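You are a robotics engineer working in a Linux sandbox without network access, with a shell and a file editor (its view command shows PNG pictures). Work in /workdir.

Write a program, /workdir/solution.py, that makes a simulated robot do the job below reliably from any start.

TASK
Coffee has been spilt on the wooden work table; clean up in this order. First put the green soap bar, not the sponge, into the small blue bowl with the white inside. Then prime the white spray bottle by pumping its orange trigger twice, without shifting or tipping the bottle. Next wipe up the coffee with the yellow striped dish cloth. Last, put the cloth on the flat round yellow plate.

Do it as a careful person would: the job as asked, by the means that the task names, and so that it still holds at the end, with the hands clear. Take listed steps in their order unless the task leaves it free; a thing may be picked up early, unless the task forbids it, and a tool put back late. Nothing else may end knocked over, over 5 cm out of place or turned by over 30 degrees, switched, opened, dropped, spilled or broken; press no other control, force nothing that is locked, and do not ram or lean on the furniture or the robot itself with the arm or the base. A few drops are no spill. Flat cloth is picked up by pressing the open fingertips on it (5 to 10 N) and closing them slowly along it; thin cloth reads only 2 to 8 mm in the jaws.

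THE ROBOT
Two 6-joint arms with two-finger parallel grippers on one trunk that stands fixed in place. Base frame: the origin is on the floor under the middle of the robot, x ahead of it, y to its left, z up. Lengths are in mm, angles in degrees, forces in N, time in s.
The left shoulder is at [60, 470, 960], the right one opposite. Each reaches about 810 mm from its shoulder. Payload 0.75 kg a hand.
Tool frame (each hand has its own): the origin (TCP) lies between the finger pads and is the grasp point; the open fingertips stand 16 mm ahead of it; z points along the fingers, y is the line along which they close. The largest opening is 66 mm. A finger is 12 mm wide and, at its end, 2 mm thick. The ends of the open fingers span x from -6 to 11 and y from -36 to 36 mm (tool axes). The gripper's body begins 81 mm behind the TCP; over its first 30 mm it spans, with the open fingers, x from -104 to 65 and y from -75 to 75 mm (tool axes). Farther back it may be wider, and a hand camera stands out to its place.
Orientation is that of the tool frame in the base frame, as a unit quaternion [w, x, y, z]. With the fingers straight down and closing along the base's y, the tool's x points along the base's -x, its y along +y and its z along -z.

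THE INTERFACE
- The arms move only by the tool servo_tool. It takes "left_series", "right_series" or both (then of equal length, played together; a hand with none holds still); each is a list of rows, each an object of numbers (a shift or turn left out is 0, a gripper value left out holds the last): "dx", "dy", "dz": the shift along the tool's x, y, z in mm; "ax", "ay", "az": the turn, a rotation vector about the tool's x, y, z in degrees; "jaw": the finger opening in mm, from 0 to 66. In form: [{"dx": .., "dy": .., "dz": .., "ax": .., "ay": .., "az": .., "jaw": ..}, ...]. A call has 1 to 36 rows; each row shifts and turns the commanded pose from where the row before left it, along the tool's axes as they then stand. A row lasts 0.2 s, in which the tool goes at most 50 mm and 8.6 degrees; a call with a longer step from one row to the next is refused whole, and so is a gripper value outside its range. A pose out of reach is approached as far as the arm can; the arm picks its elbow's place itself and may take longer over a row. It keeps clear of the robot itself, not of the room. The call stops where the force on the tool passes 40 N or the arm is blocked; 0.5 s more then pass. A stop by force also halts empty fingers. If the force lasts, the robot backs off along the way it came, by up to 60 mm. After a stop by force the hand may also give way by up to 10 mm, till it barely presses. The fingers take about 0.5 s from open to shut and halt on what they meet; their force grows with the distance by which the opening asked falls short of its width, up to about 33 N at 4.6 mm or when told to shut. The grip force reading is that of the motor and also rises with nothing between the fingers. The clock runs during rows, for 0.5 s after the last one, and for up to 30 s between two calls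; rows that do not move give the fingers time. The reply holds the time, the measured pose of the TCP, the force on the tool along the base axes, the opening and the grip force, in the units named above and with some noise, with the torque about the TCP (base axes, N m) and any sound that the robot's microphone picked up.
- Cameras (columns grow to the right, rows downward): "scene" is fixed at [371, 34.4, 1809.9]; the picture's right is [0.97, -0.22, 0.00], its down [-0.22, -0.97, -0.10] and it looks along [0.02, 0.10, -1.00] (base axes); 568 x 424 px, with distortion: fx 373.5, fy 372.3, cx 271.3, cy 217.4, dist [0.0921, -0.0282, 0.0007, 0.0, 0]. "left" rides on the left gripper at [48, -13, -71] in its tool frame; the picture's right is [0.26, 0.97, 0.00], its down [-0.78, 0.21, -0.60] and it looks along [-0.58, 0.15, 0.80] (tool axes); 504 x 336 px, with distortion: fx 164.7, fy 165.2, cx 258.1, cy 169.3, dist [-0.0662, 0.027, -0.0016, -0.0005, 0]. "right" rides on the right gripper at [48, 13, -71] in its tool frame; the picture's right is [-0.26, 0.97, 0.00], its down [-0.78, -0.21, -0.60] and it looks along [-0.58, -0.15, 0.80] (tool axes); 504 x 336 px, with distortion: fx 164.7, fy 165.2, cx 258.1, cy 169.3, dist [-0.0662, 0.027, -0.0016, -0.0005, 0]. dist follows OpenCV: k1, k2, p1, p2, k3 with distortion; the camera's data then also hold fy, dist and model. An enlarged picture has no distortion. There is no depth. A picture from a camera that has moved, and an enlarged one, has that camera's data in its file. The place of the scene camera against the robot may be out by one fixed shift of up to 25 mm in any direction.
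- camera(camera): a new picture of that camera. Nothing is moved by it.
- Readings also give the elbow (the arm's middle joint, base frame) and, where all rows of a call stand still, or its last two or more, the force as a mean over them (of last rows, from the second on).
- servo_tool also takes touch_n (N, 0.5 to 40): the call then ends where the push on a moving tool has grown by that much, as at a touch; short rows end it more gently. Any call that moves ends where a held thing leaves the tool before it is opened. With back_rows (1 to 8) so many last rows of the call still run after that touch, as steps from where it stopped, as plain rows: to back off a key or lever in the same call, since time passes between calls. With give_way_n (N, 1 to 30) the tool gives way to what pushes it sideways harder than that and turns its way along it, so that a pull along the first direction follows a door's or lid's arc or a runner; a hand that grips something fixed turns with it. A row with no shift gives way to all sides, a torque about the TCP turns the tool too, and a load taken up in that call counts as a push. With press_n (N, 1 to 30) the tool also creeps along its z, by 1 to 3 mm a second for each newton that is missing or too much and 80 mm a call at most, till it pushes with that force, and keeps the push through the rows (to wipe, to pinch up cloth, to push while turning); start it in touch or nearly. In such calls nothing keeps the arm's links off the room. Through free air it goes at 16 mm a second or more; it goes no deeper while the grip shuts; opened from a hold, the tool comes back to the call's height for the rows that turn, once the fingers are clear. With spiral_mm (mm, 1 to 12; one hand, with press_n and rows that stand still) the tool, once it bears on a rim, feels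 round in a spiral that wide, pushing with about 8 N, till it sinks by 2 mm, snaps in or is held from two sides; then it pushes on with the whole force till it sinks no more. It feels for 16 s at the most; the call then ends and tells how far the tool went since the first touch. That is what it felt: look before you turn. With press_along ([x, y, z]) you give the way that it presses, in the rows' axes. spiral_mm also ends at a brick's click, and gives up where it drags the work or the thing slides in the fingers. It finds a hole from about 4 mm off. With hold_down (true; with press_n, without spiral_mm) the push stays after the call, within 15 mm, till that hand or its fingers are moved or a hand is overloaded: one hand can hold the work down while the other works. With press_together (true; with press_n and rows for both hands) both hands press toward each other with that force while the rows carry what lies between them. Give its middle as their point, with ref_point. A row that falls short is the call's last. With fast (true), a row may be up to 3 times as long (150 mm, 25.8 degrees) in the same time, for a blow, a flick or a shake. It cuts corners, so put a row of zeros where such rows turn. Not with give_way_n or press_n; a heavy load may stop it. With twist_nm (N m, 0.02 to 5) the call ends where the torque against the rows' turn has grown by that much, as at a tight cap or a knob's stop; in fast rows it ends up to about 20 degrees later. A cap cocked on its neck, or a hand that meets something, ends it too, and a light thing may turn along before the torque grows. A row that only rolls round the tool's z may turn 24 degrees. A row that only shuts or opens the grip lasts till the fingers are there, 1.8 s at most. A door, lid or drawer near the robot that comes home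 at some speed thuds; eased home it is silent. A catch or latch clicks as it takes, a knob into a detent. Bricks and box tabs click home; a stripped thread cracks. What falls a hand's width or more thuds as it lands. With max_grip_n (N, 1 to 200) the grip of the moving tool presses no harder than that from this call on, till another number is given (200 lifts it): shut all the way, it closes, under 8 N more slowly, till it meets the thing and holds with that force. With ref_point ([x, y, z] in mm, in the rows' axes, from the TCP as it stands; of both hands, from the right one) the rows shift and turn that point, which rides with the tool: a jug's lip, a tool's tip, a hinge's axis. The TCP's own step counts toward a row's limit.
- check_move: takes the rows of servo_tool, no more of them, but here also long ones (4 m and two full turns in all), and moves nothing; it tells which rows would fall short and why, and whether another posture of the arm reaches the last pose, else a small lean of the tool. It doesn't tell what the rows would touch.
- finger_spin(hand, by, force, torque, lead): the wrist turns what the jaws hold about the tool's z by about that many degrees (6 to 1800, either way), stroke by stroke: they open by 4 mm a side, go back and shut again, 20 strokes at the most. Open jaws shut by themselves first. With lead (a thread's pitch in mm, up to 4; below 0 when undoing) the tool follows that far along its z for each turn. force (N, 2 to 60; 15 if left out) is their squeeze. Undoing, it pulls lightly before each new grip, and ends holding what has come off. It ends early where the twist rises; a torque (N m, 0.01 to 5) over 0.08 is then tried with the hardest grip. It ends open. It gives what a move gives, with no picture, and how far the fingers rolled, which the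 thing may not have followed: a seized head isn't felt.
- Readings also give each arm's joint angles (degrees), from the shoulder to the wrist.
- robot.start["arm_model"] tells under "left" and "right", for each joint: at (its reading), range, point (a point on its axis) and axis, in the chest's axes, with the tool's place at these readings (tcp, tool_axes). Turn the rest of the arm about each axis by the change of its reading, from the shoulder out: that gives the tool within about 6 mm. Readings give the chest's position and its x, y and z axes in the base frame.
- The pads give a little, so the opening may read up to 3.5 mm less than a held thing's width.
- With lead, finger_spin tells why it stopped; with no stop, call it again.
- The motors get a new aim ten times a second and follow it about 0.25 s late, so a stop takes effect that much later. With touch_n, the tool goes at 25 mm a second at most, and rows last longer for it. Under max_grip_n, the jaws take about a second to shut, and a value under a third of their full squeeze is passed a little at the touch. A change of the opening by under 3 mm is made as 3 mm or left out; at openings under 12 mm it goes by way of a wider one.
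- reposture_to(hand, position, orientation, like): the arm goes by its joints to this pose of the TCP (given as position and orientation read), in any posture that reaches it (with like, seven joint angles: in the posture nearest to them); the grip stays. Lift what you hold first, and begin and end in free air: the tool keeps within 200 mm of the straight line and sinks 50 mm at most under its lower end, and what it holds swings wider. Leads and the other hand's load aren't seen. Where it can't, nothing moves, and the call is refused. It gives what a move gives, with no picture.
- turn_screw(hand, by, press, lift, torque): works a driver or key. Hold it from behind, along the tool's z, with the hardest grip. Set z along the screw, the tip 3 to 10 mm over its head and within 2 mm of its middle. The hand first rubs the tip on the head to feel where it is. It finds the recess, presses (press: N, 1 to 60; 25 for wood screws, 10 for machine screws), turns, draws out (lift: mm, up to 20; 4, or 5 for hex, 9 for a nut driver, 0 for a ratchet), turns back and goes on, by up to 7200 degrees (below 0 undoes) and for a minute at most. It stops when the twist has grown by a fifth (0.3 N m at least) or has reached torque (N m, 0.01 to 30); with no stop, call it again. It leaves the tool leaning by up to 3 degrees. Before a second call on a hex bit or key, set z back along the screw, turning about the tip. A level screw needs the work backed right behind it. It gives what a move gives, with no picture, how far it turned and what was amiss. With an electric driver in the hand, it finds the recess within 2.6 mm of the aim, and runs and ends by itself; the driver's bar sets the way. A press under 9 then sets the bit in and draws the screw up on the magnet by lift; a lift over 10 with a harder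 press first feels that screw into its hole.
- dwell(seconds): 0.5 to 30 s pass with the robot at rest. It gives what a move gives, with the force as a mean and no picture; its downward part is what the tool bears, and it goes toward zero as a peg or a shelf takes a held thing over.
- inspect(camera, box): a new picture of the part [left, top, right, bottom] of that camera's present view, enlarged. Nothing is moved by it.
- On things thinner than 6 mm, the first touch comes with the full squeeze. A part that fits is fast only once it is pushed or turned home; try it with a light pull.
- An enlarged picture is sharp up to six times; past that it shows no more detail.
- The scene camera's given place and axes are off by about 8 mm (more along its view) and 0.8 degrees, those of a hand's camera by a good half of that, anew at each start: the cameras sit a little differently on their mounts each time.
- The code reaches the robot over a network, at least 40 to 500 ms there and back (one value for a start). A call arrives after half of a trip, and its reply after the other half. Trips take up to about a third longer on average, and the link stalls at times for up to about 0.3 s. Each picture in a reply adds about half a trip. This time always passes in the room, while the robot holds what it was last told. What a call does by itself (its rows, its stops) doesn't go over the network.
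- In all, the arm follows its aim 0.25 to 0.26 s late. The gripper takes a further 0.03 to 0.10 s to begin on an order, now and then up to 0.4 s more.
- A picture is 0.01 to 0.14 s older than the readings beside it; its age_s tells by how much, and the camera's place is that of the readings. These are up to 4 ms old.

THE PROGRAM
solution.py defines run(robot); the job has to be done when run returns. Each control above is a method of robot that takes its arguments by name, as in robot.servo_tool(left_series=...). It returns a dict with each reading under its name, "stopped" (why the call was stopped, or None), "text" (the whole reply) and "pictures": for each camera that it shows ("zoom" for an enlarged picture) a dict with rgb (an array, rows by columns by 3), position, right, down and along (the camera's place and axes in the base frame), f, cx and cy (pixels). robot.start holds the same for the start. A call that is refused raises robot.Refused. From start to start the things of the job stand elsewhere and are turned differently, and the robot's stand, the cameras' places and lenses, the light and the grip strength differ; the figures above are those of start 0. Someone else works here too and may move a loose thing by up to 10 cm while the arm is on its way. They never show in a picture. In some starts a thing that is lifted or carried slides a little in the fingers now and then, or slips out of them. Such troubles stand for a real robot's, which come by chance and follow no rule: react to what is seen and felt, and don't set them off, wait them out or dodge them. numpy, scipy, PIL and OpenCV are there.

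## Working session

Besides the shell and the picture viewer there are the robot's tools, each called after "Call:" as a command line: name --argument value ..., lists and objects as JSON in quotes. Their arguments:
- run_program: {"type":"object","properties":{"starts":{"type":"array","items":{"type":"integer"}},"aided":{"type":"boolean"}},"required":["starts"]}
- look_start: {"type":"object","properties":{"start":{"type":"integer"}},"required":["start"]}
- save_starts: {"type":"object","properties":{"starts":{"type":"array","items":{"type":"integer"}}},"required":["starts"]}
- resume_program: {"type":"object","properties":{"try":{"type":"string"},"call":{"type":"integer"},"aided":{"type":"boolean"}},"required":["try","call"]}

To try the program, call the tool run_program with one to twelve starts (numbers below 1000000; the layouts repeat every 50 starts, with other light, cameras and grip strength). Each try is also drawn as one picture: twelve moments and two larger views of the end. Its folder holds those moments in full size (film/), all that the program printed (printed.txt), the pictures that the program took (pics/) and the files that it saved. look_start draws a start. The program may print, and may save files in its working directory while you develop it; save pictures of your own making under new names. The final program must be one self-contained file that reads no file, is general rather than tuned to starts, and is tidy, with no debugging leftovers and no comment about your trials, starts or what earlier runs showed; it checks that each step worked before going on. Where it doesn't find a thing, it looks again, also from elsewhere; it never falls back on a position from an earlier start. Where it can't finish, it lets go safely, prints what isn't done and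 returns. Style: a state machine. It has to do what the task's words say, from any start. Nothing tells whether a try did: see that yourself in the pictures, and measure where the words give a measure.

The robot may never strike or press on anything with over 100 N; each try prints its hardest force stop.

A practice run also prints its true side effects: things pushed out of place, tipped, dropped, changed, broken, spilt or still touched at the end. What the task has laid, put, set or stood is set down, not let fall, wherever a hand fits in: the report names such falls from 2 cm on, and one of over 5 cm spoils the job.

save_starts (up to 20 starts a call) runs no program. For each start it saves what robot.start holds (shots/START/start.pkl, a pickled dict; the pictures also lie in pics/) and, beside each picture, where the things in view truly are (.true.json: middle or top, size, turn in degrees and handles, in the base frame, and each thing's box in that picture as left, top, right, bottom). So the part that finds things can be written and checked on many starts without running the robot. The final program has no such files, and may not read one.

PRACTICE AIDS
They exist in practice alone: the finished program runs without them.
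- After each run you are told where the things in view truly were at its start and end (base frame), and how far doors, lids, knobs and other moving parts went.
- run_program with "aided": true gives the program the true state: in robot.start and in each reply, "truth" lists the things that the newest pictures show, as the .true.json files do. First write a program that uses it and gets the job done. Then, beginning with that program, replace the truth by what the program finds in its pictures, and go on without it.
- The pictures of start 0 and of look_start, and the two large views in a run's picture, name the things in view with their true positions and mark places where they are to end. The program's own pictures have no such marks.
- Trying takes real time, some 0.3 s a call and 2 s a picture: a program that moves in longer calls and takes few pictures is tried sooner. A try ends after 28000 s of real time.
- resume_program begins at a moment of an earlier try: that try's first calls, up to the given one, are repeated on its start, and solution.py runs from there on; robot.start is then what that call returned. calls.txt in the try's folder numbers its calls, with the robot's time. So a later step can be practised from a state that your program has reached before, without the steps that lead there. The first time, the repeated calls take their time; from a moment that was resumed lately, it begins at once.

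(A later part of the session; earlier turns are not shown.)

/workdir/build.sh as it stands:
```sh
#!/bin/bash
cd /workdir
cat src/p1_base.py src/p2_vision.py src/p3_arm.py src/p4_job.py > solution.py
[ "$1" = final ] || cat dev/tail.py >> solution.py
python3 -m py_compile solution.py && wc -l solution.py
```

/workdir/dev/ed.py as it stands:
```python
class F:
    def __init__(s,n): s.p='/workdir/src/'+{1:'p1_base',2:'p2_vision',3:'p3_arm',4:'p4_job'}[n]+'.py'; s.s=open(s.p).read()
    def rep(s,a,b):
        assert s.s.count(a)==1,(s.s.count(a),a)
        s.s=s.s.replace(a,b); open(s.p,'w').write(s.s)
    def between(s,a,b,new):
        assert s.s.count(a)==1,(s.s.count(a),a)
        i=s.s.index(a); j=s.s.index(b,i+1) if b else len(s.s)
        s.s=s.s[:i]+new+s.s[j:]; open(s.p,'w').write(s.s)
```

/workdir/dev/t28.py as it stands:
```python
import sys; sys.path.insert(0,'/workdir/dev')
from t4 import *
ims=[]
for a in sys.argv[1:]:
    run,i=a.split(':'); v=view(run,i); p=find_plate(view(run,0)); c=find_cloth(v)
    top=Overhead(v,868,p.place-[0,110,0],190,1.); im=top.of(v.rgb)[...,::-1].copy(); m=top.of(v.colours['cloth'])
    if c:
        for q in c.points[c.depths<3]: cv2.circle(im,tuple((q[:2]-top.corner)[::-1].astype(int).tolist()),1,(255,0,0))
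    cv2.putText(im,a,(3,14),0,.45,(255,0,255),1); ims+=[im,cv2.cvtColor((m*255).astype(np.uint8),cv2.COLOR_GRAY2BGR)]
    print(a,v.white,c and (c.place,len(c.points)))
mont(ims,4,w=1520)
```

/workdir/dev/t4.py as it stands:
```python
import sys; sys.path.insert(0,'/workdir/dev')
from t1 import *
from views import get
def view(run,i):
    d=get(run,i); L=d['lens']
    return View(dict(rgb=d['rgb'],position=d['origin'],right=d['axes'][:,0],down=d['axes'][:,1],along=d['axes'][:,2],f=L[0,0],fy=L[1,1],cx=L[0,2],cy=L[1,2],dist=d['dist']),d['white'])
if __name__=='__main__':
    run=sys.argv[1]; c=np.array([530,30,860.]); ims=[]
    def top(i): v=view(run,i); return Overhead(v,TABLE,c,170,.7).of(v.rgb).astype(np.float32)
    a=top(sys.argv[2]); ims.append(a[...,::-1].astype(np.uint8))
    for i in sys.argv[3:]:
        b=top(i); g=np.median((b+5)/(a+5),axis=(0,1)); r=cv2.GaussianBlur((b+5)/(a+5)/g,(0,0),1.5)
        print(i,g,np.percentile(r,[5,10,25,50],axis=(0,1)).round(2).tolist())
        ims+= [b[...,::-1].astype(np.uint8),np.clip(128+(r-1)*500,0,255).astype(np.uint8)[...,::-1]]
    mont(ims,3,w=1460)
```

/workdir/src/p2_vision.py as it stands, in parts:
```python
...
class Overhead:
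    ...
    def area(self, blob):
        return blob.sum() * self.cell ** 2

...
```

```bash
cd /workdir && cat src/p4_job.py
```

```text
# ---------------------------------------------------------------- the job

class Job:
    """The state machine: each state does one step, checks it and returns the next state."""

    STEPS = {'soap': 'putting the soap into the bowl', 'bottle': 'pumping the trigger twice',
             'spill': 'wiping up the coffee', 'cloth': 'putting the cloth on the plate'}

    def __init__(self, robot):
        self.robot = robot
        self.left, self.right = Arm(robot, 'left'), Arm(robot, 'right')
        self.table = self.overview = self.surveyed = self.holder = None
        self.things, self.done = {}, set()
        self.pumps, self.round_neck = 0, False

    # Looking

    def scene(self):
        return View(self.robot.camera(camera='scene')['pictures']['scene'], self.overview and self.overview.white)

    def close_up(self, place, half):
        pixels = self.overview.project(place + ring(half * 1.2))
        corners = np.clip([pixels.min(0), pixels.max(0)], 0, self.overview.rgb.shape[1::-1])
        reply = self.robot.inspect(camera='scene', box=corners.astype(int).ravel().tolist())
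        return View(reply['pictures']['zoom'], self.overview.white)

    def other_views(self, names):
        """Further views for as long as more are wanted: of the things' last places, from above, from the hands."""
        for name in names:
            if name in self.things:
                yield self.close_up(self.things[name].place, 200)
        yield self.scene()
        for arm, y in ((self.left, 400), (self.left, 170), (self.right, -120)):
            lookout = np.array([310.0, y, TABLE + 230])
            self.travel(arm, lookout, stance(arm.heading_to(level(WORK_MIDDLE + [0, y - 110, 0], 0)), 10))
            view = arm.look(self.table)
            self.park(arm)
            yield view

    def find(self, name, view):
        if name == 'soap':
            z, bowl = PLATE_FLOOR + SOAP_HEIGHT, self.things.get('bowl')
            return bowl and find_soap(view, z, bowl, 70) or find_soap(view, z)
        if name in ('plate', 'bowl'):
            return {'plate': find_plate, 'bowl': find_bowl}[name](view, self.things.get(name))
        return {'bottle': find_bottle, 'cloth': find_cloth, 'spill': find_spill}[name](view)

    def missing(self, names, view):
        """Notes the things that this view shows and returns the names of the others."""
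        others = []
        for name in names:
            thing = self.find(name, view)
            if thing:
                self.things[name] = thing
            else:
                others.append(name)
        return others

    def support(self, place):
        """The height of what a thing at this place lies on."""
        if apart(place, self.things['bowl'].place) < BOWL_RADIUS - 15:
            return BOWL_SEAT
        return PLATE_FLOOR if apart(place, self.things['plate'].place) < PLATE_RADIUS - 10 else TABLE

    # Planning and travelling

    def margin(self, arm, place, axes):
        """By how much a pose is out of reach or too near the bottle or the bowl; zero if it is good."""
        points, gaps = place + HAND @ axes.T, []
        if 'bottle' in self.things:
            bottle = self.things['bottle']
            gaps += [gap(points, bottle.place + ahead * bearing(bottle.yaw), BOTTLE_RADIUS, BOTTLE_TOP)
                     for ahead in (-20, 3, 26)]
        if 'bowl' in self.things:
            gaps.append(gap(points, self.things['bowl'].place, BOWL_RADIUS, BOWL_RIM))
        if 'soap' in self.done:
            gaps.append(gap(points, self.things['bowl'].place, BOWL_RADIUS - 10, BOWL_RIM + 28))
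        return min(0, arm.spare_reach(place, axes), min(gaps, default=np.inf) - 10)

    def choose(self, arm, poses):
        """The first good one of these poses, else the nearest to being good."""
        place, axes = max(poses, key=lambda pose: self.margin(arm, *pose))
        if self.margin(arm, place, axes) < -12:
            raise Trouble(f'the {arm.name} hand cannot get there')
        return place, axes

    def travel(self, arm, place, axes, step=30):
        """Goes straight if that way is clear, else by a bend toward the robot."""
        start, turn = arm.place, spin_of(arm.axes.T @ axes)

        def way(bend, share):
            point = start + share * (place - start) - [bend * (1 - abs(2 * share - 1)), 0, 0]
            return point, arm.axes @ spun(share * turn)

        bend = max((0, 40, 80, 130, 190), key=lambda bend: min(
            self.margin(arm, *way(bend, share)) for share in np.linspace(0.15, 0.85, 11)))
        if bend:
            arm.move(*way(bend, 0.5), step)
        arm.move(place, axes, step)

    def park(self, arm):
        place = np.array([170, arm.shoulder[1] / 2, TABLE + 160])
        if apart(arm.place, place) < 30:
            return
        if arm.place[2] < place[2] - 40:
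            arm.move_by((place[2] - 20 - arm.place[2]) * (UP - 0.5 * level(arm.axes[:, 2], 0)), 25)
        axes = stance(arm.heading_to(place), 0)
        if arm.axes[2, 0] > 0.5:
            self.roll_over(arm, level(arm.place - 30 * arm.axes[:, 2], TABLE + 240), arm.axes[:, 2])
        self.travel(arm, place, axes)

    def roll_over(self, arm, place, along):
        """Halfway between a hand that points down and a level one with its camera on top."""
        way = 1 if wrap(azimuth(along) - arm.heading_to(place)) > 0 else -1
        self.travel(arm, place, stance(azimuth(along), 90) @ spun(90 * way * UP))

    def lay_down(self, arm, place, axes):
        """Lowers what the hand holds from a little above this pose until it rests, lets go and withdraws."""
        for height in (40, 28, 18):
            arm.trim(place + height * UP, axes)
        arm.touch_down(4.5, place[2] - 30)
        arm.set_jaw(OPEN)
        arm.rest = None
        arm.move_by(-80 * axes[:, 2] + 25 * UP)

    # States

    def begin(self):
        for arm in (self.left, self.right):
            self.park(arm)
            arm.set_jaw(OPEN)
        self.overview = self.scene()
        self.table = TableMap(self.overview)
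        return self.survey

    def survey(self):
        """Finds the things with both hands out of the way, and picks the first step that is still to do."""
        if self.table is None:
            return self.begin
        for arm in (self.left, self.right):
            self.park(arm)
        self.surveyed = self.scene()
        names = ['plate', 'bowl', 'bottle', 'cloth', 'soap'] + ['spill'] * ('spill' not in self.things)
        names = self.missing(names, self.surveyed)
        views = self.other_views(names)
        while names:
            view = next(views, None)
            if view is None:
                raise Trouble('not to be seen: ' + ', '.join(names))
            names = self.missing(names, view)
        self.done -= {'soap', 'cloth'}
        if self.support(self.things['soap'].place) != BOWL_SEAT:
            return self.take_soap
        self.done.add('soap')
        if 'bottle' not in self.done:
            return self.prime
        on_plate = np.mean(apart(self.things['cloth'].points, self.things['plate'].place) < PLATE_RADIUS)
        if 'spill' not in self.done or on_plate < 0.7:
            return self.take_cloth
        self.done.add('cloth')
        return None

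    def soap_grip(self):
        """Across the soap's narrow side, leaning as little as the reach to it and to the bowl allows."""
        arm, soap, bowl = self.left, self.things['soap'], self.things['bowl']
        radial = arm.heading_to(soap.place) - 30
        heading = radial + wrap(soap.yaw - radial, 180)
        above_bowl = level(bowl.place, BOWL_RIM + 55)
        tilts = [tilt for tilt in (15, 22, 29, 36)
                 if arm.spare_reach(above_bowl, stance(arm.heading_to(above_bowl), tilt)) > 20] or [43]
        tip = level(soap.place + 10 * bearing(heading), self.support(soap.place) + 12)
        return self.choose(arm, [pose_of(tip, heading + flip, tilt) for flip in (0, 180) for tilt in tilts])

    def take_soap(self):
        arm = self.left
        place, axes = self.soap_grip()
        self.travel(arm, place - 115 * axes[:, 2], axes)
        for back in (75, 50, 32, 20):
            before = self.things['soap']
            soap = find_soap(arm.look(self.table), self.support(before.place) + SOAP_HEIGHT, before, 160)
            if not soap:
                raise Trouble('the soap is no longer there')
            self.things['soap'] = soap
            if apart(soap.place, before.place) > 25:
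                arm.move_by(-back / 2 * axes[:, 2] + 20 * UP)
                return self.take_soap
            place, axes = self.soap_grip()
            arm.trim(place - back * axes[:, 2], axes)
        for back in (10, 0):
            arm.trim(place - back * axes[:, 2], axes)
        arm.set_jaw(0)
        arm.rest = place, axes
        arm.move_by(55 * UP)
        if not 25 < arm.opening < 62:
            raise Trouble('the soap is not in the fingers')
        return self.put_soap

    def put_soap(self):
        arm = self.left
        taken_place, taken_axes = arm.rest
        tilt = np.degrees(np.arccos(-taken_axes[2, 2]))
        grip_height = taken_place[2] - self.support(taken_place)
        bowl = self.things['bowl']
        above = level(bowl.place, BOWL_RIM + 30 + grip_height)
        above, axes = self.choose(arm, [(above, stance(arm.heading_to(above) + swing, tilt + more))
                                        for more in (0, 7, 14) for swing in (-15, 0, -30, 15, -45, 30, -60, 45)])
        if arm.place[2] < above[2]:
            arm.move(level(arm.place, above[2] + 8), arm.axes, 15)
        self.travel(arm, above + 5 * UP, axes, 20)
        view = arm.look(self.table)
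        seen = find_bowl(view, bowl, 120)
        if not seen:
            raise Trouble('the bowl is no longer there')
        self.things['bowl'] = seen
        if apart(seen.place, bowl.place) > 25:
            return self.put_soap
        soap = find_soap(view, arm.place[2] - grip_height + SOAP_HEIGHT, Thing(arm.place, azimuth(axes[:, 2])), 80)
        hold = arm.place - soap.place if soap else np.zeros(3)
        self.lay_down(arm, level(seen.place + hold, BOWL_SEAT + grip_height), axes)
        return self.survey

    def prime(self):
        """Pinches the trigger against the collar from the side, so that no force is left to push the bottle."""
        arm, bottle = self.left, self.things['bottle']
        side = 1 if bearing(bottle.yaw + 90) @ (bottle.place - level([0, 300], TABLE)) > 0 else -1
        head, square = Thing(level(bottle.place, COLLAR), bottle.yaw), bottle.yaw + 90 * side

        def goal(back):
            return head.place + 15 * forward - 6 * UP - back * axes[:, 2]

        for swing in range(0, 21, 3):
            heading = square + swing * np.sign(wrap(arm.heading_to(bottle.place) - square))
            axes, forward = stance(heading, 75) @ spun(180 * UP), bearing(heading - 90 * side)
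            if arm.spare_reach(goal(5), axes) > -10:
                break
        self.roll_over(arm, goal(185), axes[:, 2])
        arm.move(goal(150), axes)
        head = find_head(arm.look(self.table), head, side, 26)
        arm.move(goal(95), axes)
        for backs in ((68, 52), (43, 36), (29, 23, 16, 10, 5)):
            from_hand = (head.place - arm.place) @ arm.axes
            view = arm.look(self.table)
            head = find_head(view, Thing(arm.place + arm.axes @ from_hand, head.yaw), side, 16)
            self.round_neck = backs[0] < 30
            for back in backs:
                if (goal(back) - arm.place) @ axes[:, 2] > 2:
                    arm.trim(goal(back), axes)
        if np.any(np.abs((arm.place - goal(5)) @ axes) > (7, 3, 8)):
            raise Trouble('the fingers are not round the trigger')
        while self.pumps < 2:
            self.pump(arm, side)
        self.done.add('bottle')
        self.back_out(arm)
        return self.survey

    def pump(self, arm, side):
        """One stroke; the wrist swings and rolls along so that the bottle stays upright where it is."""
        def follow(jaw, swing, roll=0, rise=0):
            return row((rise, -side * swing, 0), (np.degrees(side * swing / WRIST_TO_TCP), 0, side * roll), jaw=jaw)

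        reply = arm.play([follow(60, 1.2), follow(55, 2.7, 1.2), follow(50, 2.7, 2.6, 0.5), follow(45, 1, 1.2, 0.5),
                          follow(37.5, 0), row(), row()])
        pumped = 'click' in str(reply.get('heard')) or 40 < arm.opening < 48
        self.pumps += pumped
        arm.play([follow(48, 0), follow(52, 0), follow(56, -1), follow(60, -2.7, -1.2), follow(OPEN, -2.7, -1.2),
                  follow(OPEN, -1.2, -2.6, 1), row(), row()])
        if not pumped:
            raise Trouble('the trigger did not go all the way')

    def back_out(self, arm):
        """Dips the fingers under the trigger's tip, gets the neck midway between them and withdraws."""
        place, axes = arm.place, arm.axes
        along, forward = bearing(azimuth(axes[:, 2])), bearing(self.things['bottle'].yaw)
        for dip, aft, back in ((9, 0, 0), (16, 0, 0), (21, 9, 0), (21, 13, 12)):
            arm.trim(place - dip * UP - aft * forward - back * along, spun(dip / 2 * np.cross(UP, along)) @ axes)
        arm.move_by(-45 * along + 10 * UP, 8)
        self.round_neck = False
        arm.move_by(-90 * along + 30 * UP, 25)

    def cloth_grips(self, arm):
        """Poses for pinching the cloth: the middle of its widest part first, then spots farther out."""
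        cloth = self.things['cloth']
        inner = cloth.points[cloth.depths > min(40, 0.7 * cloth.depths.max())]
        outer = cloth.points[cloth.depths > 12]
        outer = outer[apart(outer, cloth.place).argsort()][::len(outer) // 25 + 1]
        radial = arm.heading_to(cloth.place)
        return [pose_of(level(spot, self.support(spot) + 4), heading, tilt)
                for spot in (inner[apart(inner, cloth.place).argmin()], *outer) for tilt in (25, 32, 39)
                for heading in (0, radial, radial - 30, radial + 30, radial - 60)]

    def take_cloth(self):
        arms = (self.left, self.right) if 'spill' in self.done else (self.right, self.left)
        arm = max(arms, key=lambda arm: max(self.margin(arm, *pose) for pose in self.cloth_grips(arm)))
        place, axes = self.choose(arm, self.cloth_grips(arm))
        self.travel(arm, place - 115 * axes[:, 2], axes)
        for back in (65, 40, 28):
            arm.look(self.table)
            arm.trim(place - back * axes[:, 2], axes)
        if cloth_has_moved(self.surveyed, self.scene(), self.things['cloth']):
            return self.survey
        arm.look(self.table)
        arm.trim(place + 14 * UP, axes)
        arm.touch_down(12, place[2] - 25)
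        with contextlib.suppress(Trouble):  # a fold that gives way between the fingers ends the call
            arm.set_jaw(*np.linspace(62, 0, 16))
        arm.set_jaw(0)
        if arm.opening < 1:
            raise Trouble('the cloth is not in the fingers')
        self.holder, arm.rest = arm, (arm.place, axes)
        return self.carry_cloth if 'spill' in self.done else self.wipe

    def slide(self, arm, spot, heading):
        """Slides the cloth along the table to a spot, or as near to it as the hand can get."""
        rest_place, rest_axes = arm.rest
        tip = level(spot, (rest_place + TCP_TO_TIP * rest_axes[:, 2])[2] - 8)
        arm.move(*self.choose(arm, [pose_of(tip - short * bearing(heading), heading, tilt)
                                    for short in range(0, 160, 8) for tilt in (30, 35, 40, 45)]), 10)
        if arm.opening < 1:
            raise Trouble('the cloth has slipped out')

    def wipe(self):
        """Rubs to and fro in three lanes, draws the cloth aside and looks at what is left."""
        arm, spill = self.holder, self.things['spill']
        way = np.array([0, -np.sign(arm.shoulder[1]), 0])
        middle = spill.place
        for _ in range(3):
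            for lane, end in itertools.product((0, -28, 28), (-55, 40, -55)):
                spot = middle + [lane, 0, 0] + end * way
                self.slide(arm, spot, arm.heading_to(spot))
            self.slide(arm, spill.place - 160 * way, 0)
            remains = find_remains(self.close_up(spill.place, 110), spill)
            if len(remains) < 0.01 * len(spill.points):
                break
            middle = remains.mean(0)
        if len(remains) > 0.08 * len(spill.points):
            raise Trouble('coffee is left on the table')
        self.done.add('spill')
        return self.carry_cloth

    def carry_cloth(self):
        arm = self.holder
        arm.move_by(-70 * arm.axes[:, 2] + 90 * UP)
        if arm.opening < 1:
            raise Trouble('the cloth has slipped out')
        return self.put_cloth if arm is self.left else self.hand_over

    def hand_over(self):
        """The right hand holds the cloth up, and the left one takes the peak that stands out of those fingers."""
        giver, taker, axes = self.right, self.left, stance(-90, 65)
        tip_to_peak, peak_to_grip = 18 * bearing(70) + 23 * UP, axes @ [11, 4, -13]

        def margin(tip):
            grip = tip + tip_to_peak + peak_to_grip
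            return min(self.margin(giver, *pose_of(tip, 70, 45)),
                       *(self.margin(taker, grip - back * axes[:, 2], axes) for back in (0, 50, 100)))

        xs = self.things['spill'].place[0] - np.arange(55, 130, 8)
        self.travel(giver, *pose_of(max(lattice(xs, [-20, 0, -40], [TABLE + 185]), key=margin), 70, 45), 20)
        expected = giver.place + TCP_TO_TIP * giver.axes[:, 2] + tip_to_peak
        self.travel(taker, expected + peak_to_grip - 105 * axes[:, 2], stance(-90, 45))
        taker.look(self.table)
        taker.move(expected + peak_to_grip - 75 * axes[:, 2], axes)
        for back in (45, 22, 9):
            grip = find_peak(taker.view(), expected) + peak_to_grip
            taker.trim(grip - back * axes[:, 2], axes)
        for _ in range(5):
            taker.trim(grip, axes)
            taker.set_jaw(0)
            width = taker.opening
            if 1 < width < 7:
                giver.set_jaw(OPEN)
                if giver.opening > OPEN - 10:
                    break
                giver.set_jaw(0)
            taker.set_jaw(OPEN)
            grip = grip + axes @ ([4, 0, 8] if width <= 1 else [0, 0, -8])
        else:
            raise Trouble('the cloth did not get into the left hand')
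        self.holder, taker.rest, giver.rest = taker, self.plate_pose(), None
        taker.move_by(-60 * axes[:, 2])
        self.park(giver)
        if taker.opening < 1:
            raise Trouble('the cloth has slipped out')
        return self.put_cloth

    def plate_pose(self):
        radial = self.left.heading_to(self.things['plate'].place)
        tip = level(self.things['plate'].place + 7 * bearing(radial), PLATE_FLOOR + 10)
        return self.choose(self.left, [pose_of(tip, radial + swing, tilt)
                                       for tilt in (25, 35, 45) for swing in (-40, -20, -60, 0, 20)])

    def put_cloth(self):
        arm = self.left
        place, axes = self.plate_pose()
        self.travel(arm, level(place, TABLE + 215), axes, 20)
        arm.look(self.table)
        before = self.things['plate']
        plate = find_plate(self.scene(), before, 120)
        if plate and apart(plate.place, before.place) > 15:
            self.things['plate'] = plate
            return self.put_cloth
        arm.move(place + 55 * UP, axes, 10)
        self.lay_down(arm, place, axes)
        return self.survey

    def recover(self):
        """Frees the empty hands and sets down what is still held."""
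        for arm in (self.left, self.right):
            if arm.rest is None or arm.opening < 1:
                arm.rest = None
                arm.set_jaw(OPEN)
                if arm is self.left and self.round_neck:
                    self.back_out(arm)
                elif arm.axes[2, 0] > 0.5:
                    arm.move_by(-60 * level(arm.axes[:, 2], 0))
                self.park(arm)
        for arm in (self.left, self.right):
            if arm.rest:
                place, axes = arm.rest
                if apart(arm.place, place) > 30:
                    self.travel(arm, level(place, max(arm.place[2], place[2] + 45)), axes, 20)
                self.lay_down(arm, place, axes)
        return self.survey

    def give_up(self):
        """Sets down what is held and gets the hands out of the way, as far as that can be done."""
        for _ in range(3):
            with contextlib.suppress(Trouble, self.robot.Refused):
                self.recover()
                return


def run(robot):
    job = Job(robot)
    state, tries = job.begin, Counter()
    while state:
        tries[state] += 1
        if tries[state] > MOST_TRIES * (3 if state == job.survey else 1):
            job.give_up()
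            break
        try:
            state = state()
        except (Trouble, robot.Refused) as trouble:
            print(f'{state.__name__}: {trouble}')
            state = job.recover
    undone = [text for step, text in Job.STEPS.items() if step not in job.done]
    print('Not done: ' + '; '.join(undone) if undone else 'All done.')
```

```bash
cd /workdir && python3 - <<'E'
import sys; sys.path.insert(0,'dev')
from ed import F
f=F(2)
f.rep("if top.area(blob) > 2500 and top.area(blob & yellow) > 0.3 * top.area(blob)]","if top.area(blob) > 4500 and top.area(blob & yellow) > 0.15 * top.area(blob)]")
f.rep('''"""The orange collar, trigger and nozzle, looked at along +y or -y: x toward the nozzle, origin under the collar."""''','''"""Collar, trigger and nozzle, seen along +y or -y; x is toward the nozzle, the origin under the collar."""''')
f=F(1)
f.rep("MOST_TRIES = 8 ","MOST_TRIES = 12 ")
E
./build.sh; awk 'length>118' src/*.py; python3 dev/t28.py 030_start22:23 030_start38:23 029_start39:22
```

```text
1097 solution.py
030_start22:23 [255. 247. 236.] (array([422.6, 264.6, 868. ]), 3315)
030_start38:23 [240. 239. 234.] (array([504.1, 159.3, 868. ]), 3284)
029_start39:22 [243. 241. 238.] (array([513.2, 138.4, 868. ]), 2353)
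```

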